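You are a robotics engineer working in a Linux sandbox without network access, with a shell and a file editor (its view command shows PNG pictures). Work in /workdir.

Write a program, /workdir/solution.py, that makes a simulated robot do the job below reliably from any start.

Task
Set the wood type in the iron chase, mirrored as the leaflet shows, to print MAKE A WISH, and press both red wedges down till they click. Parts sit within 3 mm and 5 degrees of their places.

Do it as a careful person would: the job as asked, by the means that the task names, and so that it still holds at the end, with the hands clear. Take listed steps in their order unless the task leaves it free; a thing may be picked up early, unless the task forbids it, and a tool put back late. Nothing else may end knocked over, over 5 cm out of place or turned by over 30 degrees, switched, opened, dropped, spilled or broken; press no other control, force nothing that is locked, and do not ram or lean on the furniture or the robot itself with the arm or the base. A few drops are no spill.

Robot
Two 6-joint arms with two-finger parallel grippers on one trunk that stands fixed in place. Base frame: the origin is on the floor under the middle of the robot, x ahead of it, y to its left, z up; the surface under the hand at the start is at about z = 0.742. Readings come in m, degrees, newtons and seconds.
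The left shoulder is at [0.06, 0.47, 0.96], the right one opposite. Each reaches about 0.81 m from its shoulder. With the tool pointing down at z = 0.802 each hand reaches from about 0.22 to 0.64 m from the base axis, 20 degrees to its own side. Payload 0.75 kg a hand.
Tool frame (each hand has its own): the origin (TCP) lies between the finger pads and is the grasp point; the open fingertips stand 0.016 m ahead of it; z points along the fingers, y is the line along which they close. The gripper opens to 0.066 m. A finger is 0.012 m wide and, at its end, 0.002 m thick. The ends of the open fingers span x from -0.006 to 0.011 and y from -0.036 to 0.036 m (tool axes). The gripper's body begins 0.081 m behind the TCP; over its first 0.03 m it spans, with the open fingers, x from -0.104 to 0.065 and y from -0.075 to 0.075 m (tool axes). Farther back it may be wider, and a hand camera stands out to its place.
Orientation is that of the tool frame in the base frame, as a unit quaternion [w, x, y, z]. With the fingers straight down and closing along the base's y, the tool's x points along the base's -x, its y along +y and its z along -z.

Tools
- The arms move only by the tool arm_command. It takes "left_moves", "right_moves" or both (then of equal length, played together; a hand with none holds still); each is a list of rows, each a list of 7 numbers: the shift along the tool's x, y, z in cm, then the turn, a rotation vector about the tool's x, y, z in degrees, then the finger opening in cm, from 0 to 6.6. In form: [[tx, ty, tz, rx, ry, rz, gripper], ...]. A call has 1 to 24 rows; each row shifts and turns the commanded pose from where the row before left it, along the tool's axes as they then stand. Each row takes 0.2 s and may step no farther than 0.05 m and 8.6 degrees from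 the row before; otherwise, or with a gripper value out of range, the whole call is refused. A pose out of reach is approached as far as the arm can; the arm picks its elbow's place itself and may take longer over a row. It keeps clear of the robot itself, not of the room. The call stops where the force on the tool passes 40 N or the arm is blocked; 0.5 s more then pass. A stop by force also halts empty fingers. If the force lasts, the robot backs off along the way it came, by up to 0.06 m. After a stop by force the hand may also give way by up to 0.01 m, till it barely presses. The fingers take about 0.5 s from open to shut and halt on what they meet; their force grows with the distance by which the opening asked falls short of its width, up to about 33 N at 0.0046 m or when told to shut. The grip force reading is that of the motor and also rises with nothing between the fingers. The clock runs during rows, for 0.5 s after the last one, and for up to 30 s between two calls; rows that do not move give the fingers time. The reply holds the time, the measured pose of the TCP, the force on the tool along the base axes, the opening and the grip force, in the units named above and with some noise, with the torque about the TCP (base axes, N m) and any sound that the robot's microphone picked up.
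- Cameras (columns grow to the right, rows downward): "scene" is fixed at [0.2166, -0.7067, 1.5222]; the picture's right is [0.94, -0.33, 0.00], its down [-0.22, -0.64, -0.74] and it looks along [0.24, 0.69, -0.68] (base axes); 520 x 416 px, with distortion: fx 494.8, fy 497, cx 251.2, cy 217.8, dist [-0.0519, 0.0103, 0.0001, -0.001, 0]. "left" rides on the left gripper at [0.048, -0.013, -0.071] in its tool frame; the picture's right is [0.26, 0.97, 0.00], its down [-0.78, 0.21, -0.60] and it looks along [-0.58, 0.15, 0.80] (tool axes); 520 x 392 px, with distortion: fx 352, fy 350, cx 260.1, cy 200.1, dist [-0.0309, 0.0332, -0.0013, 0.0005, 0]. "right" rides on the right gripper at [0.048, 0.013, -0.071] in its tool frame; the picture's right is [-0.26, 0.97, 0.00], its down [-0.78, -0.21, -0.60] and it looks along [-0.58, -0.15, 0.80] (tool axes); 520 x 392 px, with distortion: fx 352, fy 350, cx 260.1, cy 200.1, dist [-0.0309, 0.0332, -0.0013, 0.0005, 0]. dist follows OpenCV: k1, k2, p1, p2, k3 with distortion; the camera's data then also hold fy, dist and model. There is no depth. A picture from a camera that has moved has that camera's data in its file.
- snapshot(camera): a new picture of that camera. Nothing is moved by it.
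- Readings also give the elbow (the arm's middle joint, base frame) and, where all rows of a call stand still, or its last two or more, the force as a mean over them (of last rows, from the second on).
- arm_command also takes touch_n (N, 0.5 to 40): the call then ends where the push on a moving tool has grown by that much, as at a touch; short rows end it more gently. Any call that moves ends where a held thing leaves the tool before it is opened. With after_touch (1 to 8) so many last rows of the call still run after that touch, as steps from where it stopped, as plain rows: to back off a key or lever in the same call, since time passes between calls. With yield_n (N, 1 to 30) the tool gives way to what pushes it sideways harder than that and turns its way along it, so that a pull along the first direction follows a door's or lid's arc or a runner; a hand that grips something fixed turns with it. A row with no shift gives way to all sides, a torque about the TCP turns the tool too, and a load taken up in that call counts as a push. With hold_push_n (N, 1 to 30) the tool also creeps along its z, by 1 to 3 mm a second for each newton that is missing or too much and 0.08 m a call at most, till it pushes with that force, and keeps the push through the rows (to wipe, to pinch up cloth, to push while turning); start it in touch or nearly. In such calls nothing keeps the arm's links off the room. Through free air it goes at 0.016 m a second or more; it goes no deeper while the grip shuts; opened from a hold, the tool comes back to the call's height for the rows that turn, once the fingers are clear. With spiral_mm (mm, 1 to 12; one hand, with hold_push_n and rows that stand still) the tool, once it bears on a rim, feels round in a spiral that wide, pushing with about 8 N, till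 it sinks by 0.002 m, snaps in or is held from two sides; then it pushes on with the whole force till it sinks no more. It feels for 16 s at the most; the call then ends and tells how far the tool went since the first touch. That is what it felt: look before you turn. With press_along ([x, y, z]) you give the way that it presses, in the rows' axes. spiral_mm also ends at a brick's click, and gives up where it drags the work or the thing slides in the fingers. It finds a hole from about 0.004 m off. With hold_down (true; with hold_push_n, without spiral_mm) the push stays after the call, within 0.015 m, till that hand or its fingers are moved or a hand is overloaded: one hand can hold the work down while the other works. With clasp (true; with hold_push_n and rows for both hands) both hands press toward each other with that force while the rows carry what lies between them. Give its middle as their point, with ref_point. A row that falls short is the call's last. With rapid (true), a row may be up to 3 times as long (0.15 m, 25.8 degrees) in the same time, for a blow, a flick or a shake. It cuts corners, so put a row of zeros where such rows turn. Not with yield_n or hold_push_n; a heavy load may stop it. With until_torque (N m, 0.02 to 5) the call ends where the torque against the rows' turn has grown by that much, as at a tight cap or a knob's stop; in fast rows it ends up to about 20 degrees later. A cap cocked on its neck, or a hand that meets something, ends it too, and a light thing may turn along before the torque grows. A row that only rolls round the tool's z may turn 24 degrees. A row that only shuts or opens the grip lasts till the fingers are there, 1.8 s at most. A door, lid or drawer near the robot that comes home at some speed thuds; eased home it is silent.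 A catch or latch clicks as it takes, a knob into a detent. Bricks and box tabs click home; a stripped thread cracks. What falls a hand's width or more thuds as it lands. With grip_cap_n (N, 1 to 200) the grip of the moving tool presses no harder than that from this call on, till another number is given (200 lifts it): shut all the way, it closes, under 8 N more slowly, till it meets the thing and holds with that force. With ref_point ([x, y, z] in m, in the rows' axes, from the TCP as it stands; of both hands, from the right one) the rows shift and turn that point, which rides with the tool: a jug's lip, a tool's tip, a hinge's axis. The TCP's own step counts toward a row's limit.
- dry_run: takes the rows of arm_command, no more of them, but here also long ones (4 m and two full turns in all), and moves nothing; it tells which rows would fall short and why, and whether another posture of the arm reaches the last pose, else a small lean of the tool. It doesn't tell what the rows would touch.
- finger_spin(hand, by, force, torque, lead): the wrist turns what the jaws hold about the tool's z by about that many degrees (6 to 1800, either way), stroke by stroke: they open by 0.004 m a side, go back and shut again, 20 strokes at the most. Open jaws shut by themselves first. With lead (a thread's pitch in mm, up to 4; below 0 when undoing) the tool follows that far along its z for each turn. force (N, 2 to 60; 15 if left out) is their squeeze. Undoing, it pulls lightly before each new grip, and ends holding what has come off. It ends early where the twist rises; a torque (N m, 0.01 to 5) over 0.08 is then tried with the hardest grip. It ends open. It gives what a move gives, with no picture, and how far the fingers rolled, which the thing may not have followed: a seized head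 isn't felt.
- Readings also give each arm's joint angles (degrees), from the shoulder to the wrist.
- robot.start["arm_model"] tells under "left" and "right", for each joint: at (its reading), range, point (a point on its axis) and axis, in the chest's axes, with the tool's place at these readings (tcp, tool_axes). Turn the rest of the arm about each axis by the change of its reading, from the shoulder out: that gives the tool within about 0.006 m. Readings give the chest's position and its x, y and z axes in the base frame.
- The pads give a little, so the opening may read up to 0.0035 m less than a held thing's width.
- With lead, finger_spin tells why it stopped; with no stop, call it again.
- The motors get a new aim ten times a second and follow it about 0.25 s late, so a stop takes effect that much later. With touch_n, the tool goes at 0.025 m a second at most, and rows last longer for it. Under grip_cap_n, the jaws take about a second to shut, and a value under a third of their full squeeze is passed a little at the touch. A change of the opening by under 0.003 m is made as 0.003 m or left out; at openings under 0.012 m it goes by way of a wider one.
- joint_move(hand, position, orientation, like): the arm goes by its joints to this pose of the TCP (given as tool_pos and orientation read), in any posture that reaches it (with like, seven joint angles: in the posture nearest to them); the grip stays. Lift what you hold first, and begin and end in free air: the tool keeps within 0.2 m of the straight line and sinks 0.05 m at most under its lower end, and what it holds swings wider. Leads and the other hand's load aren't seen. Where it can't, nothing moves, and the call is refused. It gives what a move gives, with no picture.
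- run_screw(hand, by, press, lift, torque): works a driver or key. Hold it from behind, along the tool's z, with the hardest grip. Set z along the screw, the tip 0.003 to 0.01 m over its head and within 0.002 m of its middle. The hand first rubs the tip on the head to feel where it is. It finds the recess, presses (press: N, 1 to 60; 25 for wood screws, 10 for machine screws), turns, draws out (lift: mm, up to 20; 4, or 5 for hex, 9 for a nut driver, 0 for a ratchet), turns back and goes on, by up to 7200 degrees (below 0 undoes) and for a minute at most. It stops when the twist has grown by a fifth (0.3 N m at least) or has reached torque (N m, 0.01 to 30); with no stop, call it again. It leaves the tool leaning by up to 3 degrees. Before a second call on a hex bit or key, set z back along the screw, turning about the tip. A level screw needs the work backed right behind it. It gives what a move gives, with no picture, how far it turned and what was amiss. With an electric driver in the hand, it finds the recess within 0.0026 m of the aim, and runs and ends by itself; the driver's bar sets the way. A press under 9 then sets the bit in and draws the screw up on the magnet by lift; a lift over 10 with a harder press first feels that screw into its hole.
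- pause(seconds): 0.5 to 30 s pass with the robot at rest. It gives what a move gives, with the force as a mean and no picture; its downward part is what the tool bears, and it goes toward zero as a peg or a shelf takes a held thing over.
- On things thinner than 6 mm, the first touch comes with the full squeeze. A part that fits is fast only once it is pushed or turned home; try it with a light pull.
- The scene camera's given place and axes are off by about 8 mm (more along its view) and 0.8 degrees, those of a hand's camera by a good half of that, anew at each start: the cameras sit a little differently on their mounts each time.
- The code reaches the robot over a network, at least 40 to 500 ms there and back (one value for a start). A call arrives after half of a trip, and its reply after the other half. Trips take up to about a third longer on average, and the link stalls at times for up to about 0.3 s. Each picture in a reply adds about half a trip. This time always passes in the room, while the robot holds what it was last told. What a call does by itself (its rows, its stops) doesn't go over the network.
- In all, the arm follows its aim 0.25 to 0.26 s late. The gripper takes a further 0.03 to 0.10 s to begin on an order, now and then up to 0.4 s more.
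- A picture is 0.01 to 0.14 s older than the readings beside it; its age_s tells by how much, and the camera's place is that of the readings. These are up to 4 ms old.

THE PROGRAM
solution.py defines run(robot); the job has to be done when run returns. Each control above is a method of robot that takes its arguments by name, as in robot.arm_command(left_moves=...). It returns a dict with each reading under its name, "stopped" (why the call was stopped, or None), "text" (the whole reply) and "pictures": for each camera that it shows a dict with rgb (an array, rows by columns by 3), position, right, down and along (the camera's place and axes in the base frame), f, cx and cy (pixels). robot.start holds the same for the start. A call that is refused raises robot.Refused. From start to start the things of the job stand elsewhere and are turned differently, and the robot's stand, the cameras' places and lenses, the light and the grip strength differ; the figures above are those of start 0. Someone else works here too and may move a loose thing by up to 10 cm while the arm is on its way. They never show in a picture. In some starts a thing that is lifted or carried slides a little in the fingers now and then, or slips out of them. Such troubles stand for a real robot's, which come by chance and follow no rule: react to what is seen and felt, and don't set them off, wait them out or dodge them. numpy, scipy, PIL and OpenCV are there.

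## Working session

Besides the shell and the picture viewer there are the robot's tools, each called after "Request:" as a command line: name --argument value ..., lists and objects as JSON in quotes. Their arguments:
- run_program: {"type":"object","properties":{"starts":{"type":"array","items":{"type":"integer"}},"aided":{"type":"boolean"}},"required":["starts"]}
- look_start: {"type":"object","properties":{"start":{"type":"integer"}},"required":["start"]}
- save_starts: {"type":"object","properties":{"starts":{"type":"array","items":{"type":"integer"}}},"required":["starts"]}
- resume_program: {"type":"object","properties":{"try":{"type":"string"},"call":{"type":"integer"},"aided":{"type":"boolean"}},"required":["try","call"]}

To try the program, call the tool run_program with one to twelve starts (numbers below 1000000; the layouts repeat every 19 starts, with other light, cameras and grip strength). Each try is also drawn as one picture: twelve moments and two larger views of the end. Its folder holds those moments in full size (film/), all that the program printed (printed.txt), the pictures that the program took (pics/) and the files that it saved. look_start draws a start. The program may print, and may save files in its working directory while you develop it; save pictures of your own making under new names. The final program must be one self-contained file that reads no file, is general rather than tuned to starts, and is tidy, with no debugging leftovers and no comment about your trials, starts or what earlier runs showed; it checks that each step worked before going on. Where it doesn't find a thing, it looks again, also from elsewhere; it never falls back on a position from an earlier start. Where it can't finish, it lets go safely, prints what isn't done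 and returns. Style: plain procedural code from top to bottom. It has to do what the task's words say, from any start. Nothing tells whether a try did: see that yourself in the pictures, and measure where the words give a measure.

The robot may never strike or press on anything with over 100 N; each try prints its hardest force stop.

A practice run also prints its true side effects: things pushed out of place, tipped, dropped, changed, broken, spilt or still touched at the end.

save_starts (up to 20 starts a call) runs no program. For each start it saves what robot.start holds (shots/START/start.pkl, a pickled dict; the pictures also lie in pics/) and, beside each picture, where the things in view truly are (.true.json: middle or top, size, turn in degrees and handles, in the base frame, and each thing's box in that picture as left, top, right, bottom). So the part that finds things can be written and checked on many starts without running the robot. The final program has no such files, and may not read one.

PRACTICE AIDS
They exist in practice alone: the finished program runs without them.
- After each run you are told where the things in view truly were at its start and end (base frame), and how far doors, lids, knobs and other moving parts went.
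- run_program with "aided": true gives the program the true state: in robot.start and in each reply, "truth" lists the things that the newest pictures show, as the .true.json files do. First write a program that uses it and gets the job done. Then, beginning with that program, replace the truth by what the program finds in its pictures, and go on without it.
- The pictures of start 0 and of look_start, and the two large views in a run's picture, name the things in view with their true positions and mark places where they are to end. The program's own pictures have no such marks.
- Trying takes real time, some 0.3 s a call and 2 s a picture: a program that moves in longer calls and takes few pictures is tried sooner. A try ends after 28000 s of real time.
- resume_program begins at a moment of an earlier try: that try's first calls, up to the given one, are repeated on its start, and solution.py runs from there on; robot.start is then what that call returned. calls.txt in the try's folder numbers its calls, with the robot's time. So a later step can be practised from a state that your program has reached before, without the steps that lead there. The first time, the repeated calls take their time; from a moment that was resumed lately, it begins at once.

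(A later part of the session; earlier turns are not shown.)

```bash
cd /workdir; ls; ls runs | tail -20; cat build.sh stat2.sh; wc -l src/*
```

```text
__pycache__
base.py
build.sh
dev.py
e1.py
e2.py
e3.py
e4.py
e5.py
e6.py
ed.py
exp1.py
exp2.py
exp3.py
exp4.py
fault.py
grid.py
k1.py
k2.py
k3.py
k4.py
k5.py
layouts.py
lib.py
mont.py
off.py
pics
resume.py
runs
shots
solution.py
src
src_010
src_012
start0
stat.sh
stat2.sh
t.py
t1.py
t10.py
t11.py
t12.py
t13.py
t14.py
t15.py
t16.py
t17.py
t18.py
t19.py
t2.py
t20.py
t21.py
t22.py
t23.py
t24.py
t3.py
t4.py
t5.py
t6.py
t7.py
t8.py
t9.py
tour.py
tplan.py
v
012_start37
012_start39
013_start1
013_start2
013_start30
013_start33
013_start35
013_start36
014_start2
014_start3
014_start30
014_start4
014_start5
014_start6
015_start12
015_start13
015_start30
015_start7
015_start8
015_start9
#!/bin/bash
cd /workdir; cat src/*.py $1 dev.py > solution.py; python3 -m py_compile solution.py && echo built
#!/bin/bash
for d in "$@"; do echo "== $d snaps $(grep -c 'heard: snap' $d/log.txt) downs $(grep -c ' down ' $d/log.txt) steps $(grep -c STEP $d/log.txt) $(tail -1 $d/log.txt | cut -d' ' -f2-)"; grep -E "TROUBLE|missing \['|no longer|>>|Error" $d/log.txt | grep -v "heard: snap\|TROUBLE slip" | uniq | cut -c1-${W:-90} | head -${N:-12}; done
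   91 src/10_geometry.py
  230 src/20_arms.py
  149 src/30_camera.py
  162 src/40_shapes.py
  175 src/50_seeing.py
  119 src/55_finding.py
  213 src/60_planning.py
  199 src/70_looking.py
  306 src/80_handling.py
   35 src/90_main.py
 1679 total
```

```bash
cd /workdir; cat src/10_geometry.py src/20_arms.py src/30_camera.py src/40_shapes.py
```

```text
import functools
import re

import cv2
import numpy as np
from scipy.spatial.transform import Rotation

MM = 0.001
MAT = 0.742                     # height of the cutting mat
UP = np.array([0.0, 0.0, 1.0])
DOWN = np.diag([-1.0, 1.0, -1.0, 1.0])


class Trouble(Exception):
    """A step did not work out."""


# ---------------------------------------------------------------- poses

def shift(x, y, z):
    pose = np.eye(4)
    pose[:3, 3] = x, y, z
    return pose


def turn(axis, degrees):
    """Turns about x, y or z; degrees may be an array."""
    angle = np.radians(degrees)
    i, j = {'x': (1, 2), 'y': (2, 0), 'z': (0, 1)}[axis]
    pose = np.tile(np.eye(4), np.shape(angle) + (1, 1))
    pose[..., i, i] = pose[..., j, j] = np.cos(angle)
    pose[..., j, i] = np.sin(angle)
    pose[..., i, j] = -np.sin(angle)
    return pose


def inverse(pose):
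    out = np.array(pose)
    out[..., :3, :3] = np.swapaxes(pose[..., :3, :3], -1, -2)
    out[..., :3, 3] = -np.einsum('...ij,...j->...i', out[..., :3, :3], pose[..., :3, 3])
    return out


def apply(pose, points):
    return points @ np.swapaxes(pose[..., :3, :3], -1, -2) + pose[..., None, :3, 3]


def twist(v):
    """The pose with shift v[:3] and rotation vector v[3:]."""
    pose = shift(*v[:3])
    pose[:3, :3] = cv2.Rodrigues(np.array(v[3:], float))[0]
    return pose


def nudge(pose, v):
    """Shifts a pose by v[:3] and turns it about its own origin by v[3:], along the outer axes."""
    out = twist(v)
    out[:3, :3] = out[:3, :3] @ pose[:3, :3]
    out[:3, 3] += pose[:3, 3]
    return out


def change(start, end):
    """The nudge that takes start to end."""
    spin = Rotation.from_matrix(end[:3, :3] @ start[:3, :3].T).as_rotvec()
    return np.r_[end[:3, 3] - start[:3, 3], spin]


def apart(a, b):
    """Distance and angle (degrees) between two poses."""
    v = change(a, b)
    return np.linalg.norm(v[:3]), np.degrees(np.linalg.norm(v[3:]))


def lifted(pose, height):
    return shift(0, 0, height) @ pose


def heading(pose):
    return np.degrees(np.arctan2(pose[1, 0], pose[0, 0]))


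def hand_pose(position, yaw, pitch=0.0, roll=0.0):
    """Fingers down; a positive pitch raises the camera."""
    return shift(*position) @ turn('z', yaw) @ DOWN @ turn('y', pitch) @ turn('x', roll)


def spread(metres, degrees):
    return np.r_[np.ones(3) * metres, np.radians(np.ones(3) * degrees)]


# ---------------------------------------------------------------- arm model

# Joints: waist, shoulder (from upright), elbow (from straight), forearm roll, wrist pitch, wrist roll.
JOINT_LOW = np.array([-170.0, -20.0, 17.0, -100.0, 14.0, -168.0])
JOINT_HIGH = np.array([170.0, 77.0, 150.0, 100.0, 121.0, 168.0])
# A joint rests short of its aim (degrees): it sags and rubs with the hand's lever about it (per m).
SAG = np.array([0, 2.28, 1.54, 0, 2.2, 0])
FRICTION = np.array([0.13, 0, 0, 0.18, 0.17, 0.18])
LOAD_FRICTION = np.array([0, 1.57, 1.34, 0, 0, 0])
MOTORS = [0, 1, 3, 4, 5, 6]                                 # their places in the readings
OPEN = 0.066
FINGERTIP = 0.016                                           # ahead of the TCP


def forward(arm, q):
    upper, fore, hand = arm['links']
    return (shift(*arm['shoulder']) @ turn('z', q[0]) @ turn('y', q[1]) @ shift(0, 0, upper)
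            @ turn('y', q[2]) @ shift(0, 0, fore) @ turn('z', q[3]) @ turn('y', q[4])
            @ turn('z', q[5]) @ shift(0, 0, hand))


def backward(arm, pose):
    """Joint angles for one or many tool poses; the elbow is straight where a pose is too far."""
    upper, fore, hand = arm['links']
    wrist = pose[..., :3, 3] - hand * pose[..., :3, 2] - arm['shoulder']
    out = np.hypot(wrist[..., 0], wrist[..., 1])
    bend = np.arccos(np.clip((out ** 2 + wrist[..., 2] ** 2 - upper ** 2 - fore ** 2) / (2 * upper * fore), -1, 1))
    lean = np.arctan2(out, wrist[..., 2]) - np.arctan2(fore * np.sin(bend), upper + fore * np.cos(bend))
    waist = np.arctan2(wrist[..., 1], wrist[..., 0])
    r = turn('y', -np.degrees(lean + bend)) @ turn('z', -np.degrees(waist)) @ pose
    return np.degrees(np.stack([waist, lean, bend, np.arctan2(r[..., 1, 2], r[..., 0, 2]),
                                np.arccos(np.clip(r[..., 2, 2], -1, 1)),
                                np.arctan2(r[..., 2, 1], -r[..., 2, 0])], -1))


def tool_at(arm, q):
    """Where the tool truly is at these joint readings."""
    return arm['base'] @ forward(arm, q + arm['offsets'])


def joints_for(arm, pose):
    return backward(arm, inverse(arm['base']) @ pose) - arm['offsets']


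def margin(arm, pose):
    """Degrees left to the nearest joint limit; below zero the pose is out of reach."""
    q = joints_for(arm, pose)
    return np.minimum(q - JOINT_LOW, JOINT_HIGH - q).min(-1)


def read_pose(reply, side):
    w, x, y, z = reply[side + '_orientation']
    pose = shift(*reply[side + '_tool_pos'])
    pose[:3, :3] = Rotation.from_quat([x, y, z, w]).as_matrix()
    return pose


def frame(axes, position):
    pose = shift(*position)
    u, _, v = np.linalg.svd(np.transpose(axes))
    pose[:3, :3] = u @ v
    return pose


def camera_reading(picture):
    return frame([picture['right'], picture['down'], picture['along']], picture['position'])


def joint_axes(arm, q):
    """The six joints' axes, and the tool's motion for a turn of each (per radian)."""
    pose = forward(arm, q)
    motion = np.transpose([change(pose, forward(arm, q + 1e-3 * e)) for e in np.eye(6)]) / np.radians(1e-3)
    return motion[3:].T, motion


def make_arm(robot, side):
    model = robot.start['arm_model'][side]
    chest = np.array(robot.start['chest position'])
    points = np.array([model['point'][1], model['point'][3], model['point'][5], model['tcp']]) + chest
    start = frame(model['tool_axes'], points[3])
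    arm = {'robot': robot, 'side': side, 'shoulder': points[0],
           'links': np.linalg.norm(np.diff(points, axis=0), axis=1), 'base': np.eye(4), 'offsets': np.zeros(6),
           'given mount': inverse(start) @ camera_reading(robot.start['pictures'][side]),
           'sightings': [], 'avoid': [], 'drift': np.zeros(3),
           'aim': None, 'opening': OPEN, 'width': OPEN, 'load': None, 'push': 0.0, 'clicks': 0}
    arm['mount'] = arm['given mount']
    arm['q'] = backward(arm, start)
    arm['signs'] = np.sign((joint_axes(arm, arm['q'])[0] * np.array(model['axis'])[MOTORS]).sum(1))
    arm['zeros'] = arm['q'] - arm['signs'] * np.array(model['at'])[MOTORS]
    return arm


# ---------------------------------------------------------------- moving

def tool(arm):
    return tool_at(arm, arm['q'])


def take_reading(arm, reply):
    """Merges the rounded joint angles with the finer reading of the tool's place."""
    q = arm['signs'] * np.array(reply[arm['side'] + '_joint angles'])[MOTORS] + arm['zeros']
    weights = 1 / spread(0.07 * MM, 0.07)
    system = np.r_[joint_axes(arm, q)[1] * weights[:, None], np.eye(6) / np.radians(0.035)]
    misfit = np.r_[change(forward(arm, q), read_pose(reply, arm['side'])) * weights, np.zeros(6)]
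    arm['q'] = q + np.degrees(np.linalg.lstsq(system, misfit, rcond=None)[0])
    arm['width'] = reply[arm['side'] + '_gripper_width']
    arm['push'] = reply[arm['side'] + '_force'][2]
    arm['clicks'] += len(re.findall('heard.*(snap|click)', reply['text']))


def aim_for(arm, q, ways=0):
    """The aim that brings the joints to rest at q when they come these ways (-1, 0 or 1)."""
    axes, motion = joint_axes(arm, q)
    lever = motion[2] - np.cross(axes, 0.12 * forward(arm, q)[:3, 2])[:, 2]
    return q + SAG * lever + ways * (FRICTION + LOAD_FRICTION * np.abs(lever))


def command(arm, name, **arguments):
    """Gives a command and takes its readings. A stop or a refusal is a trouble."""
    try:
        reply = getattr(arm['robot'], name)(**arguments)
    except arm['robot'].Refused as refusal:
        arm['aim'] = None
        raise Trouble(f'the robot refused a move: {refusal}')
    take_reading(arm, reply)
    if reply['stopped'] or 'out of reach' in reply['text']:
        arm['aim'] = None
        raise Trouble(f"the {arm['side']} arm stopped: {reply['stopped'] or 'out of reach'}")


def renew_aim(arm):
    """Rows are relative, so after a stop the robot is first given a pose that is known."""
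    aim = forward(arm, aim_for(arm, arm['q']))
    orientation = np.roll(Rotation.from_matrix(aim[:3, :3]).as_quat(), 1)
    command(arm, 'joint_move', hand=arm['side'], position=aim[:3, 3].tolist(), orientation=orientation.tolist())
    arm['aim'] = aim


def play(arm, rows):
    """Plays rows of shifts and turns with the present opening."""
    for first in range(0, len(rows), 24):
        moves = [[*map(float, row), arm['opening'] * 100] for row in rows[first:first + 24]]
        command(arm, 'arm_command', **{arm['side'] + '_moves': moves})


def send(arm, aims, still=1):
    """Plays a list of joint aims."""
    if arm['aim'] is None:
        renew_aim(arm)
    rows = []
    for q in aims:
        goal = shift(*arm['drift']) @ forward(arm, q)
        distance, angle = apart(arm['aim'], goal)
        pieces = int(max(distance / 0.049, angle / 8.5)) + 1
        step = change(arm['aim'], goal) / pieces
        for _ in range(pieces):
            axes = arm['aim'][:3, :3]
            rows.append([*(step[:3] @ axes * 100), *np.degrees(step[3:] @ axes)])
            arm['aim'] = nudge(arm['aim'], step)
    play(arm, rows + [np.zeros(6)] * still)


def joint_path(arm, goals, pace):
    """Joint angles, one set a row, along straight lines through the goals."""
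    fine, lengths, q0 = [arm['q']], [0.0], arm['q']
    for goal in goals:
        q1 = joints_for(arm, goal)
        p0, p1 = tool_at(arm, q0)[:3, 3], goal[:3, 3]
        count = int(max(np.linalg.norm(p1 - p0) / 0.02, np.abs(q1 - q0).max() / 6)) + 2
        for t in np.arange(1, count + 1) / count:
            pose = tool_at(arm, q0 + t * (q1 - q0))
            pose[:3, 3] = p0 + t * (p1 - p0)
            q = joints_for(arm, pose)
            q[2] = max(q[2], JOINT_LOW[2] - 5)
            q[5] = (q[5] - fine[-1][5] + 180) % 360 - 180 + fine[-1][5]
            distance, angle = apart(forward(arm, fine[-1]), forward(arm, q))
            lengths.append(lengths[-1] + max(distance / pace, angle / 8.0) + 1e-6)
            fine.append(q)
        q0 = q1
    total = lengths[-1]
    speeds = np.ones(int(np.ceil(total)) + (total > 0.6))
    speeds[[0, -1]] = 0.5
    marks = np.cumsum(speeds) / speeds.sum() * total
    return np.transpose([np.interp(marks, lengths, column) for column in np.transpose(fine)])


def move(arm, *goals, pace=0.04, still=1, learn=0.15):
    """Moves through the goals, aiming each joint ahead by its lag. In free air it learns from the miss."""
    reached, ways, aims = arm['q'].copy(), np.zeros(6), []
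    for q in joint_path(arm, goals, pace):
        moving = np.abs(q - reached) > 0.04
        ways[moving] = np.sign(q - reached)[moving]
        reached[moving] = q[moving]
        aims.append(aim_for(arm, q, ways))
    try:
        send(arm, aims, still)
    except Trouble:
        arm['avoid'].append(goals[-1])
        raise
    arm['drift'] += still * learn * np.clip(change(tool(arm), goals[-1])[:3], -2.5 * MM, 2.5 * MM)


def settle(arm, goal, tolerance, tries=3):
    """Corrects until the tool is within the tolerance (x, y, z) of the goal, or nearly."""
    for _ in range(tries):
        miss = change(tool(arm), goal)
        note('    settle', miss[:3] * 1000, np.degrees(miss[3:]))
        if np.linalg.norm(miss[:3] / tolerance) < 1 and np.linalg.norm(miss[3:]) < np.radians(0.8):
            break
        move(arm, nudge(goal, 0.15 * np.clip(miss, -0.003, 0.003)), learn=0.25)
    if apart(tool(arm), goal)[0] > 5 * MM:
        raise Trouble(f"the {arm['side']} hand does not get to its place")


def bear_down(arm, force):
    """From a touch, pushes straight down in steps until a click or this force: each joint is aimed by its lever."""
    start, clicks = tool(arm), arm['clicks']
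    aim = backward(arm, shift(*-arm['drift']) @ arm['aim'])
    step = -0.33 * SAG * joint_axes(arm, arm['q'])[1][2]        # about 3 N
    for count in range(1, 17):
        send(arm, [aim + count * step], still=3)
        note('  pressed', count, arm['push'], change(start, tool(arm))[:3] * 1000)
        if arm['clicks'] > clicks or arm['push'] > force or apart(start, tool(arm))[0] > 10 * MM:
            break
    move(arm, tool(arm), still=0, learn=0)


def set_opening(arm, opening):
    arm['opening'] = float(np.clip(opening, 0, OPEN))
    play(arm, [np.zeros(6)] * 2)
# ---------------------------------------------------------------- pictures

def project(view, points):
    """Pixels of points that are given in the camera's axes."""
    depth = np.maximum(points[..., 2], 0.005)
    x, y = points[..., 0] / depth, points[..., 1] / depth
    k1, k2, p1, p2, k3 = view['dist']
    r = np.minimum(x * x + y * y, 1.5)
    radial = 1 + r * (k1 + r * (k2 + r * k3))
    return np.stack([view['f'] * (x * radial + 2 * p1 * x * y + p2 * (r + 2 * x * x)) + view['cx'],
                     view['fy'] * (y * radial + p1 * (r + 2 * y * y) + 2 * p2 * x * y) + view['cy']], -1)


def pixels_of(view, points):
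    return project(view, apply(inverse(view['pose']), points))


def rays(view, pixels):
    lens = np.array([[view['f'], 0, view['cx']], [0, view['fy'], view['cy']], [0, 0, 1]])
    flat = cv2.undistortPoints(np.array(pixels, float).reshape(-1, 1, 2), lens, np.array(view['dist'], float))
    return np.c_[flat.reshape(-1, 2), np.ones(len(flat))]


def on_level(camera, directions, height):
    along = directions @ camera[:3, :3].T
    return camera[:3, 3] + along * ((height - camera[2, 3]) / np.minimum(along[:, 2], -1e-3))[:, None]


def place_view(arm, view):
    view['tool'] = tool_at(arm, view['q'])
    view['pose'] = view['tool'] @ arm['mount']


def look(arm):
    """A new picture from the arm's camera, with the camera's true pose."""
    view = dict(arm['robot'].snapshot(camera=arm['side'])['pictures'][arm['side']])
    view.update(q=arm['q'], width=arm['width'], side=arm['side'])
    keep('view', {k: x for k, x in view.items() if k != 'rgb'})
    place_view(arm, view)
    return view


# ---------------------------------------------------------------- calibration on the mat's grid

GRID, FINE_GRID = 0.05, 0.01


def grid_pixels(view):
    """Points on the thin bright lines of the green mat: pixels, normals and strengths."""
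    smooth = cv2.medianBlur(view['rgb'], 9).astype(np.float32)
    green = (smooth[..., 1] > 1.17 * smooth[..., 0]) & (smooth[..., 1] > smooth[..., 2]) & (smooth[..., 1] > 40)
    green = cv2.erode(green.astype(np.uint8), np.ones((9, 9)), borderValue=0) > 0
    bright = cv2.GaussianBlur(np.log(view['rgb'].sum(2, dtype=np.float32) + 20), (0, 0), 1.3)
    gy, gx = np.gradient(bright)
    gxy, gxx = np.gradient(gx)
    gyy = np.gradient(gy, axis=0)
    mean, split = (gxx + gyy) / 2, np.hypot((gxx - gyy) / 2, gxy)
    across = 0.5 * np.arctan2(2 * gxy, gxx - gyy) + np.pi / 2
    nx, ny, strength = np.cos(across), np.sin(across), split - mean
    step = (gx * nx + gy * ny) / np.maximum(strength, 1e-9)
    ridge = (green & (strength > 0.003) & (mean + split > -0.3 * strength)
             & (np.maximum(np.abs(step * nx), np.abs(step * ny)) < 0.55))
    rows, columns = np.nonzero(ridge)
    normals = np.c_[nx[ridge], ny[ridge]]
    return np.c_[columns, rows] + step[ridge, None] * normals, normals, strength[ridge]


def least_squares(residuals, size, weigh, rounds):
    """Reweighted Gauss-Newton from zero: the solution, its residuals, weights and Jacobian."""
    x = np.zeros(size)
    for _ in range(rounds):
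        r = residuals(x)
        jacobian = np.stack([(residuals(x + 1e-6 * e) - r) / 1e-6 for e in np.eye(size)], 1)
        w = weigh(r)
        x = x - np.linalg.lstsq(jacobian * np.sqrt(w)[:, None], r * np.sqrt(w), rcond=None)[0]
    return x, residuals(x), w, jacobian


def pose_on_grid(view):
    """The camera's pose that the grid shows (up to whole squares) and its covariance, or None."""
    pixels, normals, strength = grid_pixels(view)
    if len(pixels) < 500:
        return None
    camera = view['pose']
    ray, ray_along, ray_across = (rays(view, pixels + d) for d in (0, normals[:, ::-1] * [-1, 1], normals))
    spots = on_level(camera, ray, MAT)
    run = np.abs(on_level(camera, ray_along, MAT) - spots)
    keep = (run[:, :2].min(1) < 0.27 * run.max(1)) & (np.linalg.norm(spots - camera[:3, 3], axis=1) < 0.5)
    keep &= np.arange(len(keep)) % (keep.sum() // 4000 + 1) == 0
    ray, ray_along, ray_across, strength = ray[keep], ray_along[keep], ray_across[keep], strength[keep]
    axis = np.argmin(run[keep, :2], 1)
    if min((axis == 0).sum(), (axis == 1).sum()) < 150:
        return None
    every = np.arange(len(axis))

    def coordinate(pose, directions=ray):
        return on_level(pose, directions, MAT)[every, axis]

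    planes = np.cross(ray, ray_along)
    planes /= np.linalg.norm(planes, axis=1)[:, None]
    spin = least_squares(lambda v: (planes @ nudge(camera, np.r_[0, 0, 0, v])[:3, :3].T)[every, 1 - axis],
                         3, lambda r: strength / (1 + (r / 0.03) ** 2), 10)[0]
    camera = nudge(camera, np.r_[0, 0, 0, spin])
    heights = np.arange(-25, 26) * MM
    phases = np.array([[(strength ** 2 * np.exp(2j * np.pi * coordinate(lifted(camera, h)) / GRID))[axis == a].sum()
                        for a in (0, 1)] for h in heights])
    best = np.argmax(np.abs(phases).sum(1))
    camera = shift(*(-np.angle(phases[best]) * GRID / (2 * np.pi)), heights[best]) @ camera
    for period, slack, power in ((GRID, 6, 2), (GRID, 3, 2), (GRID, 1.5, 2), (FINE_GRID, 1, 1), (FINE_GRID, 0.5, 1)):
        lines = np.round(coordinate(camera) / period) * period
        pixel = np.abs(coordinate(camera, ray_across) - coordinate(camera)) + 1e-5
        v, r, w, jacobian = least_squares(lambda v: (coordinate(nudge(camera, v)) - lines) / pixel, 6,
                                          lambda r: strength ** power / (1 + (r / slack) ** 2) ** 2, 6)
        camera = nudge(camera, v)
        if abs(camera[2, 3] - view['pose'][2, 3]) > 0.03 or apart(camera, view['pose'])[1] > 12:
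            return None
    if np.average(np.abs(r) < 0.7, weights=strength) < 0.7:
        return None
    camera[:2, 3] -= np.round((camera[:2, 3] - view['pose'][:2, 3]) / GRID) * GRID
    information = jacobian.T @ (jacobian * w[:, None]) / w.sum() * len(r) / 10
    return camera, np.linalg.inv(information) + np.diag(spread(0.2 * MM, 0.04) ** 2)


CALIBRATION_SPREAD = np.r_[np.radians([1.5, 1.5, 1.5, 3.5, 3.5, 3.5]), 0.03, 0.03, 0.006,
                           np.radians([0.4, 0.4]), spread(0.005, 0.6)]


def set_calibration(arm, x):
    arm['offsets'] = np.degrees(x[:6])
    arm['base'] = shift(*arm['shoulder']) @ twist(np.r_[x[6:11], 0]) @ shift(*-arm['shoulder'])
    arm['mount'] = twist(x[11:]) @ arm['given mount']


def calibrate(arm):
    """Fits the joints' zeros, the arm's foot and the camera's seat to poses seen on the grid."""
    sightings = arm['sightings']

    def residuals(x):
        set_calibration(arm, x)
        errors = [weight @ change(tool_at(arm, q) @ arm['mount'], seen) for q, seen, weight in sightings]
        return np.concatenate(errors + [x / CALIBRATION_SPREAD])

    def weigh(r):
        misfit = (r[:6 * len(sightings)].reshape(-1, 6) ** 2).mean(1)
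        return np.r_[np.repeat(1 / (1 + misfit / max(4, 3 * np.median(misfit))), 6), np.ones(len(CALIBRATION_SPREAD))]

    set_calibration(arm, least_squares(residuals, len(CALIBRATION_SPREAD), weigh, 6)[0])




# ---------------------------------------------------------------- shapes (mm)

def mirrored(half):
    return half + [(-x, y) for x, y in half[::-1] if x]


def doubled(half):
    return half + [(-x, -y) for x, y in half]


def ring(radii, middle):
    angles = np.arange(len(radii)) * 2 * np.pi / len(radii)
    return list(zip(-np.sin(angles) * radii, np.cos(angles) * radii + middle))


def rectangle(x, y, middle=0.0):
    return [(x / 2, middle - y / 2), (x / 2, middle + y / 2), (-x / 2, middle + y / 2), (-x / 2, middle - y / 2)]


# Outlines run counter-clockwise, holes clockwise.
GLYPHS = {
    'M': [mirrored([(3, -15), (8.6, 2.8), (8.6, -15), (14.5, -15), (14.5, 15), (6.5, 15), (0, -5.5)])],
    'A': [mirrored([(4, -10), (5.6, -15), (11.5, -15), (3, 15)]), [(-2.7, -5), (0, 4.9), (2.7, -5)]],
    'K': [[(11, -15), (11, 15), (5, 15), (5, 0.7), (-4.1, 15), (-11, 15), (-2.9, 2), (-11, -15), (-4.3, -15),
           (1.4, -3.5), (5, -5.4), (5, -15)]],
    'E': [[(9, -15), (9, 15), (-9, 15), (-9, 9.5), (3, 9.5), (3, 3), (-5.1, 3), (-5.1, -2.4), (3, -2.4),
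           (3, -9.5), (-9, -9.5), (-9, -15)]],
    'star': [ring(np.array([16.2, 6.7] * 5), -1.3)],
    'W': [mirrored([(0, 3.4), (4.1, -15), (10, -15), (16.5, 15), (10.5, 15), (6.7, -2.3), (2.7, 15)])],
    'I': [rectangle(6, 30)],
    'S': [doubled([(-4.6, 5.9), (-3.2, 8.8), (0, 9.3), (2.5, 8.8), (3.1, 6.2), (-8.8, -3.8), (-9.9, -7.8),
                   (-7.6, -11.7), (-3.5, -14.2), (0, -14.8), (3.9, -14.3), (7.4, -12.5), (9.5, -8.4)])],
    'H': [doubled([(4.5, -2.7), (4.5, -15), (10.5, -15), (10.5, 15), (4.5, 15), (4.5, 2.7)])],
    '!': [mirrored([(1.9, -5.4), (3.6, 15)]), ring(np.full(10, 3.6), -11.4)],
}
WIDTHS = {'M': 33, 'A': 27, 'K': 26, 'E': 22, 'spacer': 13, 'star': 36, 'W': 37, 'I': 12, 'S': 24, 'H': 25, '!': 14}
SIZES = {kind: np.array([width, 34, 21]) * MM for kind, width in WIDTHS.items()}
SIZES.update(wedge=np.array([16, 33, 30]) * MM, chase=np.array([193.4, 120, 16]) * MM,
             tray=np.array([330, 210, 16]) * MM)
RELIEF = 2 * MM
TRAY_FLOOR = 10 * MM
WEDGE_PROFILE = mirrored([(5, -15), (8, -5), (8, 15)])
STRIPE = rectangle(180, 3.2, -58.4)
LIGHT, TINT, CREASE = range(3)              # an edge is a drop in lightness, in tint, or any change of lightness


ROWS = {0.0285: ('M', 'A', 'K', 'E', 'spacer', 'A', 'wedge'), -0.0285: ('star', 'W', 'I', 'S', 'H', '!', 'wedge')}
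ROW_END = 0.0823                            # from the chase's middle to a channel's end
CHANNEL = np.array([164.8, 34.6, 12]) * MM


def slot_in_chase(middle, index):
    """What goes to this place of a row, and its pose in the chase's axes."""
    kinds = ROWS[middle]
    width, _, height = SIZES[kinds[index]]
    along = ROW_END - sum(SIZES[kind][0] for kind in kinds[:index]) - width / 2
    return kinds[index], shift(along, middle, SIZES['chase'][2] / 2 - CHANNEL[2] + height / 2)


SLOTS = [slot_in_chase(middle, index) for middle in ROWS for index in range(6)]
SLOTS += [slot_in_chase(middle, 6) for middle in ROWS]
TYPE_SLOTS, WEDGE_SLOTS = range(12), range(12, 14)


def row_of(slot):
    return SLOTS[slot][1][1, 3]


def sides(outline, height):
    """Start, end and outward normal of each side of an outline."""
    starts = np.c_[np.array(outline) * MM, np.full(len(outline), height)]
    ends = np.roll(starts, -1, 0)
    normals = np.cross(ends - starts, UP)
    return zip(starts, ends, normals / np.linalg.norm(normals, axis=1)[:, None])


def edge(start, end, darker, first, second, layer):
    """Points along an edge. It shows where both first and second face the camera."""
    length = np.linalg.norm(end - start)
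    count = int(length / (1.5 * MM + length / 100)) + 1
    points = start + np.outer((np.arange(count) + 0.5) / count, end - start)
    return np.c_[points, np.tile(np.r_[darker, first, second, layer], (count, 1))]


def creases(outline, height):
    """The edges of a convex prism, once for each of the two faces that meet there."""
    walls, lift = list(sides(outline, -height / 2)), UP * height
    for (start, end, normal), before in zip(walls, walls[-1:] + walls):
        for a, b, one, other in ((start, end, normal, -UP), (start + lift, end + lift, normal, UP),
                                 (start, start + lift, normal, before[2])):
            for face, neighbour in ((one, other), (other, one)):
                out = neighbour - face * (neighbour @ face)
                yield a, b, out / np.linalg.norm(out), face, neighbour


def turned(edges, pose):
    rows = np.array(edges)
    rows[:, :12] = (rows[:, :12].reshape(-1, 3) @ pose[:3, :3].T).reshape(-1, 12)
    return rows


def placed(edges, pose):
    rows = turned(edges, pose)
    rows[:, :3] += pose[:3, 3]
    return rows


@functools.cache
def letter_edges(kind):
    """The raised letter's outline: its foot on the near side, its top on the far side."""
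    face, rows = SIZES[kind][2] / 2, []
    for outline in GLYPHS[kind]:
        rows += [edge(a, b, -out, UP, out, LIGHT) for a, b, out in sides(outline, face)]
        rows += [edge(a, b, -out, UP, -out, LIGHT) for a, b, out in sides(outline, face + RELIEF)]
    return np.concatenate(rows)


@functools.cache
def edges_of(kind, up):
    """The edges that show on a thing whose axis `up` points upward. A tuple of slots is the chase with their type."""
    if isinstance(kind, tuple):
        return np.concatenate([edges_of('chase', up)] + [placed(edges_of(SLOTS[slot][0], up), SLOTS[slot][1])
                                                         for slot in kind if SLOTS[slot][0] in GLYPHS])
    if kind == 'wedge top':
        rows = edges_of('wedge', up)
        return rows[rows[:, 2] > SIZES['wedge'][2] / 2 - MM]
    x, y, z = SIZES[kind]
    if kind == 'wedge':
        body, up = list(creases(WEDGE_PROFILE, y)), up @ turn('x', 90)[:3, :3]
        rows = [edge(a, b, out, face, -other, TINT) for a, b, out, face, other in body]
        rows += [edge(a, b, out, face, other, CREASE) for a, b, out, face, other in body if (face - other) @ up > 0.6]
        return turned(np.concatenate(rows), turn('x', 90))
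    body = creases(rectangle(x / MM, y / MM), z)
    if kind in WIDTHS:
        rows = [edge(a, b, out, face, face, LIGHT) for a, b, out, face, _ in body if face @ up > 0.9]
    else:
        rows = [edge(a, b, out, face, -other, TINT) for a, b, out, face, other in body]
    if kind in GLYPHS and up[2] > 0.9:
        rows.append(letter_edges(kind))
    if kind == 'chase':
        rows += [edge(a, b, out, UP, UP, LIGHT) for a, b, out in sides(STRIPE, z / 2)]
    return np.concatenate(rows)


def top_axis(pose):
    """Which of a thing's own axes points upward."""
    k = np.argmax(np.abs(pose[2, :3]))
    return tuple(np.eye(3)[k] * np.sign(pose[2, k]))


def twins(kind):
    """The turns after which a thing looks the same."""
    axes = 'zxy' if kind == 'spacer' else 'z' if kind in ('H', 'I', 'S', 'wedge', 'tray') else ''
    return [np.eye(4)] + [turn(axis, 180) for axis in axes]


def finger_points(opening, sign, depths):
    """Corners of a finger's cross-sections, so far behind its tip, in the tool's axes."""
    return np.array([(x, sign * (opening / 2 + y), FINGERTIP - d) for d in depths
                     for x in (-2.5 * MM - 0.16 * d, 7.5 * MM + 0.25 * d) for y in (0, 1.5 * MM + 0.37 * d)])
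```

```bash
cd /workdir; cat src/50_seeing.py src/55_finding.py
```

```text
# ---------------------------------------------------------------- finding things

def layers_of(view):
    """Lightness and tint (green below zero, red above); not a number where the fingers hide the room."""
    if 'layers' not in view:
        r, g, b = cv2.split(cv2.GaussianBlur(view['rgb'].astype(np.float32), (0, 0), 0.7))
        layers = cv2.merge([np.log(r + g + 50), (2 * r - 3.5 * g + 1.3 * b) / (r + g + b + 60)])
        hidden = np.zeros(r.shape, np.uint8)
        for sign in (-1, 1):
            root = [(x, sign * (view['width'] / 2 + y), z) for x in (-0.015, 0.01, 0.034)
                    for y in (0, 0.015, 0.03) for z in (-0.038, -0.05, -0.065)]
            for piece in (finger_points(view['width'], sign, (0, 0.02, 0.04, 0.056)), np.array(root)):
                pixels = np.clip(pixels_of(view, apply(view['tool'], piece)), -3000, 3000)
                cv2.fillConvexPoly(hidden, cv2.convexHull(pixels.astype(np.int32)), 1)
        layers[cv2.dilate(hidden, np.ones((7, 7))) > 0] = np.nan
        view['layers'] = layers
    return view['layers']


def past(view, kind, pose):
    """The picture without what this thing hides."""
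    layers = layers_of(view).copy()
    pixels = pixels_of(view, corners(kind, pose, 2.5 * MM)).astype(np.int32)
    cv2.fillConvexPoly(layers, cv2.convexHull(pixels), (np.nan, np.nan))
    return dict(view, layers=layers)


def sample(image, pixels):
    return cv2.remap(image, pixels.astype(np.float32), None, cv2.INTER_LINEAR, borderValue=(np.nan,) * 4)


def slopes_from_above(views, surface, layer, floor):
    """The edges that the views agree on, over a grid of points."""
    total, weight = np.zeros(surface.shape[:2] + (2,)), 0.15
    for view in views:
        local = apply(inverse(view['pose']), surface)
        flat = np.maximum(sample(layers_of(view), project(view, local))[..., layer], floor)
        flat = cv2.GaussianBlur(flat, (3, 3), 0.7)
        slope = np.stack(np.gradient(flat)[::-1], -1)
        slope /= np.linalg.norm(slope, axis=-1, keepdims=True) + 0.04
        steep = (view['pose'][2, 3] - surface[..., 2:]) / np.linalg.norm(local, axis=-1, keepdims=True)
        seen = np.isfinite(slope.sum(-1, keepdims=True)) * (local[..., 2:] > 0.02) * np.clip(steep, 0, 1) ** 2
        total, weight = total + np.nan_to_num(slope) * seen, weight + seen
    return (total / weight).astype(np.float32)


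def seen_from_above(kind, pose):
    edges = turned(edges_of(kind, top_axis(pose)), pose)
    return edges[(edges[:, 8] > 0.5) & (edges[:, 9:12] @ [0.11, 0.07, 1] > 0)]


def matches(slopes, step, kind, rest, count):
    """The best cells and headings for a thing's outline, seen from above."""
    edges = seen_from_above(kind, rest)
    edges = edges[edges[:, 12] == edges[0, 12]]
    half = int(np.hypot(edges[:, 0], edges[:, 1]).max() / step) + 2
    best, angles = np.zeros(slopes.shape[:2], np.float32), np.zeros(slopes.shape[:2])
    padded = cv2.copyMakeBorder(slopes, half, half, half, half, cv2.BORDER_CONSTANT)
    span = 360 if kind in ('M', 'A', 'K', 'E', 'star', 'W', '!') and rest[2, 2] > 0.5 else 180
    for angle in np.arange(0, span, 90 / max(half, 17)):
        rows = turned(edges, turn('z', angle))
        template = np.zeros((2 * half + 1, 2 * half + 1, 2), np.float32)
        columns, lines = np.round(rows[:, :2].T / step).astype(int) + half
        np.add.at(template, (lines, columns), -rows[:, 3:5] / len(rows))
        score = cv2.matchTemplate(padded, template, cv2.TM_CCORR)
        angles[score > best] = angle
        best = np.maximum(best, score)
    peaks = np.argwhere((best == cv2.dilate(best, np.ones((half, half)))) & (best > 0.12))
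    peaks = sorted(peaks, key=lambda p: -best[tuple(p)])[:count]
    return [(tuple(p), angles[tuple(p)]) for p in peaks]


ACROSS = np.arange(-12, 12.1, 0.5)          # pixels


def edge_contrast(view, edges, pose):
    """The edges in sight, their pixels and normals, how the layer drops across them and the tint beside."""
    toward = apply(inverse(pose), view['pose'][None, :3, 3]) - edges[:, :3]
    toward /= np.linalg.norm(toward, axis=1)[:, None]
    edges = edges[((edges[:, 6:9] * toward).sum(1) > 0.05) & ((edges[:, 9:12] * toward).sum(1) > 0)]
    pixels, ahead, aside = (pixels_of(view, apply(pose, edges[:, :3] + d * 1e-4))
                            for d in (0, np.cross(edges[:, 3:6], edges[:, 6:9]), edges[:, 3:6]))
    normals = (ahead - pixels)[:, ::-1] * [-1, 1]
    normals *= (np.sign((normals * (aside - pixels)).sum(1)) / (np.linalg.norm(normals, axis=1) + 1e-12))[:, None]
    profiles = np.zeros((0, len(ACROSS), 2))
    if len(edges):
        profiles = sample(layers_of(view), pixels[:, None] + normals[:, None] * ACROSS[:, None])
    drop = -2 * np.gradient(profiles[np.arange(len(edges)), :, (edges[:, 12] == TINT) * 1], axis=1)
    drop = np.where(edges[:, 12:] == CREASE, np.abs(drop), drop)
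    seen = np.isfinite(drop[:, np.abs(ACROSS) <= 2].sum(1))
    tint = profiles[:, np.searchsorted(ACROSS, -1.5), TINT]
    return edges[seen], pixels[seen], normals[seen], np.nan_to_num(drop[seen]), tint[seen]


def plainness(views, kind, pose):
    """The share of a block's upper face that is bare wood, evenly lit or in a soft shadow."""
    up = np.array(top_axis(pose))
    ticks = np.stack(np.meshgrid(*[np.linspace(-0.33, 0.33, 5)] * 3), -1).reshape(-1, 3)
    points = apply(pose, np.unique(np.where(up != 0, up / 2, ticks), axis=0) * SIZES[kind])
    marks = []
    for view in views:
        layers = sample(layers_of(view), pixels_of(view, points)[None])[0]
        shown = np.isfinite(layers[:, LIGHT])
        if shown.sum() > 10:
            light, tint = layers[shown].T
            plane = np.c_[points[shown, :2] - pose[:2, 3], np.ones(len(light))]
            light = light - plane @ np.linalg.lstsq(plane, light, rcond=None)[0]
            marks.append(np.mean((light > np.percentile(light, 85) - 0.15) & (np.abs(tint + 0.08) < 0.22)))
    return np.mean(marks) if marks else 0.0


def lettering(views, kind, pose):
    """For a block on its side: how clearly its letter shows where this pose has it."""
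    edges = letter_edges(kind)
    drops = [edge_contrast(view, edges, pose)[3][:, np.abs(ACROSS) <= 1].mean(1) for view in views]
    return sum(np.clip(drop / 0.04, -1, 1).sum() for drop in drops) / (sum(map(len, drops)) + len(edges) / 4)


def support(views, kind, pose):
    """How well the pictures bear out a pose on all its sides (0 to 1), and how many outlines' worth they show."""
    edges = edges_of(kind, top_axis(pose))
    low, high = (0.12, 3) if 'wedge' in kind else (-0.3, 0.17) if kind in WIDTHS else (-3, 3)
    sums, counts = np.zeros(6), np.zeros(6)
    for view in views:
        seen, _, _, drop, tint = edge_contrast(view, edges, pose)
        marks = np.clip(drop[:, np.abs(ACROSS) <= 0.5].mean(1), 0, None) * (tint > low) * (tint < high)
        marks /= drop[:, np.abs(ACROSS) <= 3].max(1, initial=0) + 0.02
        side = np.argmax(np.c_[seen[:, 3:6], -seen[:, 3:6]], 1)
        sums, counts = sums + np.bincount(side, marks, 6), counts + np.bincount(side, minlength=6)
    whole = len(seen_from_above(kind, pose))
    mean = sums.sum() / max(counts.sum(), 0.6 * whole)
    worst = ((sums + 3 * mean) / (counts + 3)).min()
    bare = kind in WIDTHS and (kind == 'spacer' or pose[2, 2] < 0.7)
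    return (0.7 * mean + 0.3 * worst) * (plainness(views, kind, pose) if bare else 1.0), counts.sum() / whole


def fit(views, kind, pose, freedom, windows=(4, 4, 3, 2, 1.5, 1.5)):
    """Moves a thing's edges onto those in the pictures. The columns of freedom are its likely nudges."""
    edges, x = edges_of(kind, top_axis(pose)), np.zeros(freedom.shape[1])
    for window in windows:
        now = nudge(pose, freedom @ x)
        nearby = np.array([nudge(pose, freedom @ (x + 1e-3 * e)) for e in np.eye(len(x))])
        system, wanted = [np.eye(len(x))], [-x]
        for view in views:
            seen, pixels, normals, drop, _ = edge_contrast(view, edges, now)
            pull = np.clip(drop, 0, None) ** 2 * np.exp(-0.5 * (ACROSS / window) ** 2)
            offset = pull @ ACROSS / (pull.sum(1) + 1e-9)
            strength = np.sqrt(pull.max(1, initial=0))
            weight = strength / (strength + 0.03) / np.sqrt(1 + (2 * offset / window) ** 2)
            motion = ((pixels_of(view, apply(nearby, seen[:, :3])) - pixels) * normals).sum(-1) / 1e-3
            system.append(motion.T * weight[:, None])
            wanted.append(offset * weight)
        x = x + np.linalg.lstsq(np.concatenate(system), np.concatenate(wanted), rcond=None)[0]
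    return nudge(pose, freedom @ x)


def best_fit(views, kind, guesses, freedom):
    """The pose that the pictures bear out best, with its support and coverage. The first guess is favoured."""
    best = guesses[0], *support(views, kind, guesses[0])
    for guess in guesses:
        for windows in ((3, 2, 1.5, 1.5), (9, 7, 5, 3, 2, 1.5, 1.5)):
            pose = fit(views, kind, guess, freedom, windows)
            score, coverage = support(views, kind, pose)
            if score > best[1] + (0 if guess is guesses[0] else 0.08):
                best = pose, score, coverage
        if best[1] > 0.6:
            break
    return best


def on_ground(shift_mm, turn_degrees, rise_mm=0.0, tilt_degrees=0.0):
    return np.diag(np.r_[np.array([shift_mm, shift_mm, rise_mm]) * MM,
                         np.radians([tilt_degrees, tilt_degrees, turn_degrees])])


UPRIGHT = np.eye(4)
RESTS = [UPRIGHT, turn('y', 90), turn('x', 90), turn('x', 180), turn('y', -90), turn('x', -90)]
PERCHES = np.array([0, 8, 16, 25]) * MM
TILTS = [UPRIGHT] + [turn(axis, degrees) for axis in 'xy' for degrees in (-22, 22)]


def half_height(kind, pose):
    """From a thing's middle down to its lowest corner."""
    face_down = kind in GLYPHS and pose[2, 2] < -0.9
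    return np.abs(pose[2, :3]) @ SIZES[kind] / 2 + RELIEF * face_down


def corners(kind, pose, border=0.0):
    signs = np.array([(x, y, z) for x in (-1, 1) for y in (-1, 1) for z in (-1, 1)])
    return apply(pose, signs * (SIZES[kind] / 2 + border))


def inside(kind, pose, points, border=0.0):
    return (np.abs(apply(inverse(pose), points)) < SIZES[kind] / 2 + border).all(-1)


def ground_under(scene, places):
    """Height of the mat, the tray's floor, the chase or a channel's floor under these places."""
    if 'tray' not in scene:
        return np.full(places.shape[:-1], MAT)
    in_tray = inside('tray', scene['tray'], places, np.array([-4 * MM, -4 * MM, 1]))
    on_chase = inside('chase', scene['chase'], places, UP)
    along, across, _ = np.moveaxis(np.abs(apply(inverse(scene['chase']), places)), -1, 0)
    in_channel = (along < CHANNEL[0] / 2) & (np.abs(across - max(ROWS)) < CHANNEL[1] / 2)
    return MAT + TRAY_FLOOR * in_tray + SIZES['chase'][2] * on_chase - CHANNEL[2] * in_channel


def views_of(views, place, border=0):
    """The pictures that show a place from not too far."""
    def shows(view):
        x, y = pixels_of(view, place[None])[0]
        height, width = view['rgb'].shape[:2]
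        return (border < x < width - border and border < y < height - border
                and 0.04 < apply(inverse(view['pose']), place[None])[0, 2] < 0.45)
    return [view for view in views if shows(view)]


def candidates(scene, views, shapes, low, high, count):
    """What the pictures suggest between two corners, the best first.

    A shape is a kind, the way it lies, and how high above the mat it is propped up (0: flat on the ground).
    """
    found, slopes = [], {}
    for kind, rest, perch in shapes:
        large, layer = kind in ('chase', 'tray'), LIGHT if kind in WIDTHS else TINT
        step, half = 4 * MM if large else 1.4 * MM, half_height(kind, rest)
        x, y = np.meshgrid(*(np.arange(a, b, step) for a, b in zip(low, high)))
        ground = np.stack([x, y, np.full(x.shape, MAT + perch)], -1)
        if not perch:
            ground[..., 2] = ground_under(scene, ground)
        if (layer, half, perch) not in slopes:
            top = ground + UP * (2 * half + MM * (layer == LIGHT))
            slopes[layer, half, perch] = slopes_from_above(views, top, layer, 0.1 if kind == 'wedge' else -9)
        freedom = on_ground(4, 5, 4, 12) if perch else on_ground(4, 5, 0 if large else 0.7)
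        two_ways = kind == 'chase' or (kind in GLYPHS and abs(rest[2, 2]) < 0.5)
        for cell, angle in matches(slopes[layer, half, perch], step, kind, rest, count):
            place = ground[cell] + UP * half
            near = views_of(views, place)
            for extra in range(0, 360, 90 if kind == 'wedge' else 180 if two_ways else 360):
                for tilt in TILTS if perch else TILTS[:1]:
                    pose = shift(*place) @ turn('z', angle + extra) @ tilt @ rest
                    if perch:
                        pose = fit(near, kind, pose, freedom, (10, 7, 5))
                    pose = fit(near, kind, pose, freedom)
                    score = support(near, kind, pose)[0] - 0.05 * bool(perch)
                    if kind in GLYPHS and rest[2, 2] < 0.5:
                        score += 0.1 * lettering(near, kind, pose)
                    found.append({'kind': kind, 'pose': pose, 'support': score})
    return sorted(found, key=lambda part: -part['support'])


def overlap(one, other):
    def reaches(a, b):
        points = apply(a['pose'], np.r_[np.eye(3), -np.eye(3), [[0, 0, 0]]] * SIZES[a['kind']] * 0.35)
        return inside(b['kind'], b['pose'], points).any()
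    return reaches(one, other) or reaches(other, one)


CONVINCING = 0.45
UNSEEN = 2.0                                # the rank of a known part that the pictures do not show
USUAL_SHAPES = [(kind, UPRIGHT, 0) for kind in WIDTHS] + [('wedge', RESTS[1], 0)]


def kinds_to_set(scene):
    return [kind for kind, _ in SLOTS[len(scene['set']):]]


def recognise(scene, views, place, reach, shapes=USUAL_SHAPES):
    """Renews the loose parts around a place: each spot goes to the shape that explains it best."""
    pool = []
    for part in scene['loose']:
        near = views_of(views, part['pose'][:3, 3])
        pose, score, coverage = part['pose'], 0, 0
        if (np.abs(pose[:2, 3] - place[:2]) < reach).all():
            pose, score, coverage = best_fit(near, part['kind'], [pose], on_ground(2, 4))
            note('    again', part['kind'], round(score, 2), round(coverage, 2), change(part['pose'], pose)[[0, 1, 5]] * [1000, 1000, 57.3])
        if coverage < 0.6:
            pool.append((UNSEEN, part))
        elif score > CONVINCING - 0.1:
            part['pose'] = pose
            pool.append((score + (0.15 if part['kind'] == 'wedge' else 0.04), part))
    count = 2 if np.max(reach) < 0.1 else 4
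    shapes = [shape for shape in shapes if shape[0] in kinds_to_set(scene)]
    for part in candidates(scene, views, shapes, place[:2] - reach, place[:2] + reach, count):
        if part['support'] > CONVINCING and not any(overlap(part, other) for other in scene['set']):
            pool.append((part['support'], part))
    scene['loose'], wanted = [], kinds_to_set(scene)
    for score, part in sorted(pool, key=lambda entry: -entry[0]):
        if part['kind'] in wanted and not any(overlap(part, other) for other in scene['loose']):
            scene['loose'].append(part)
            if score < UNSEEN:
                wanted.remove(part['kind'])
```

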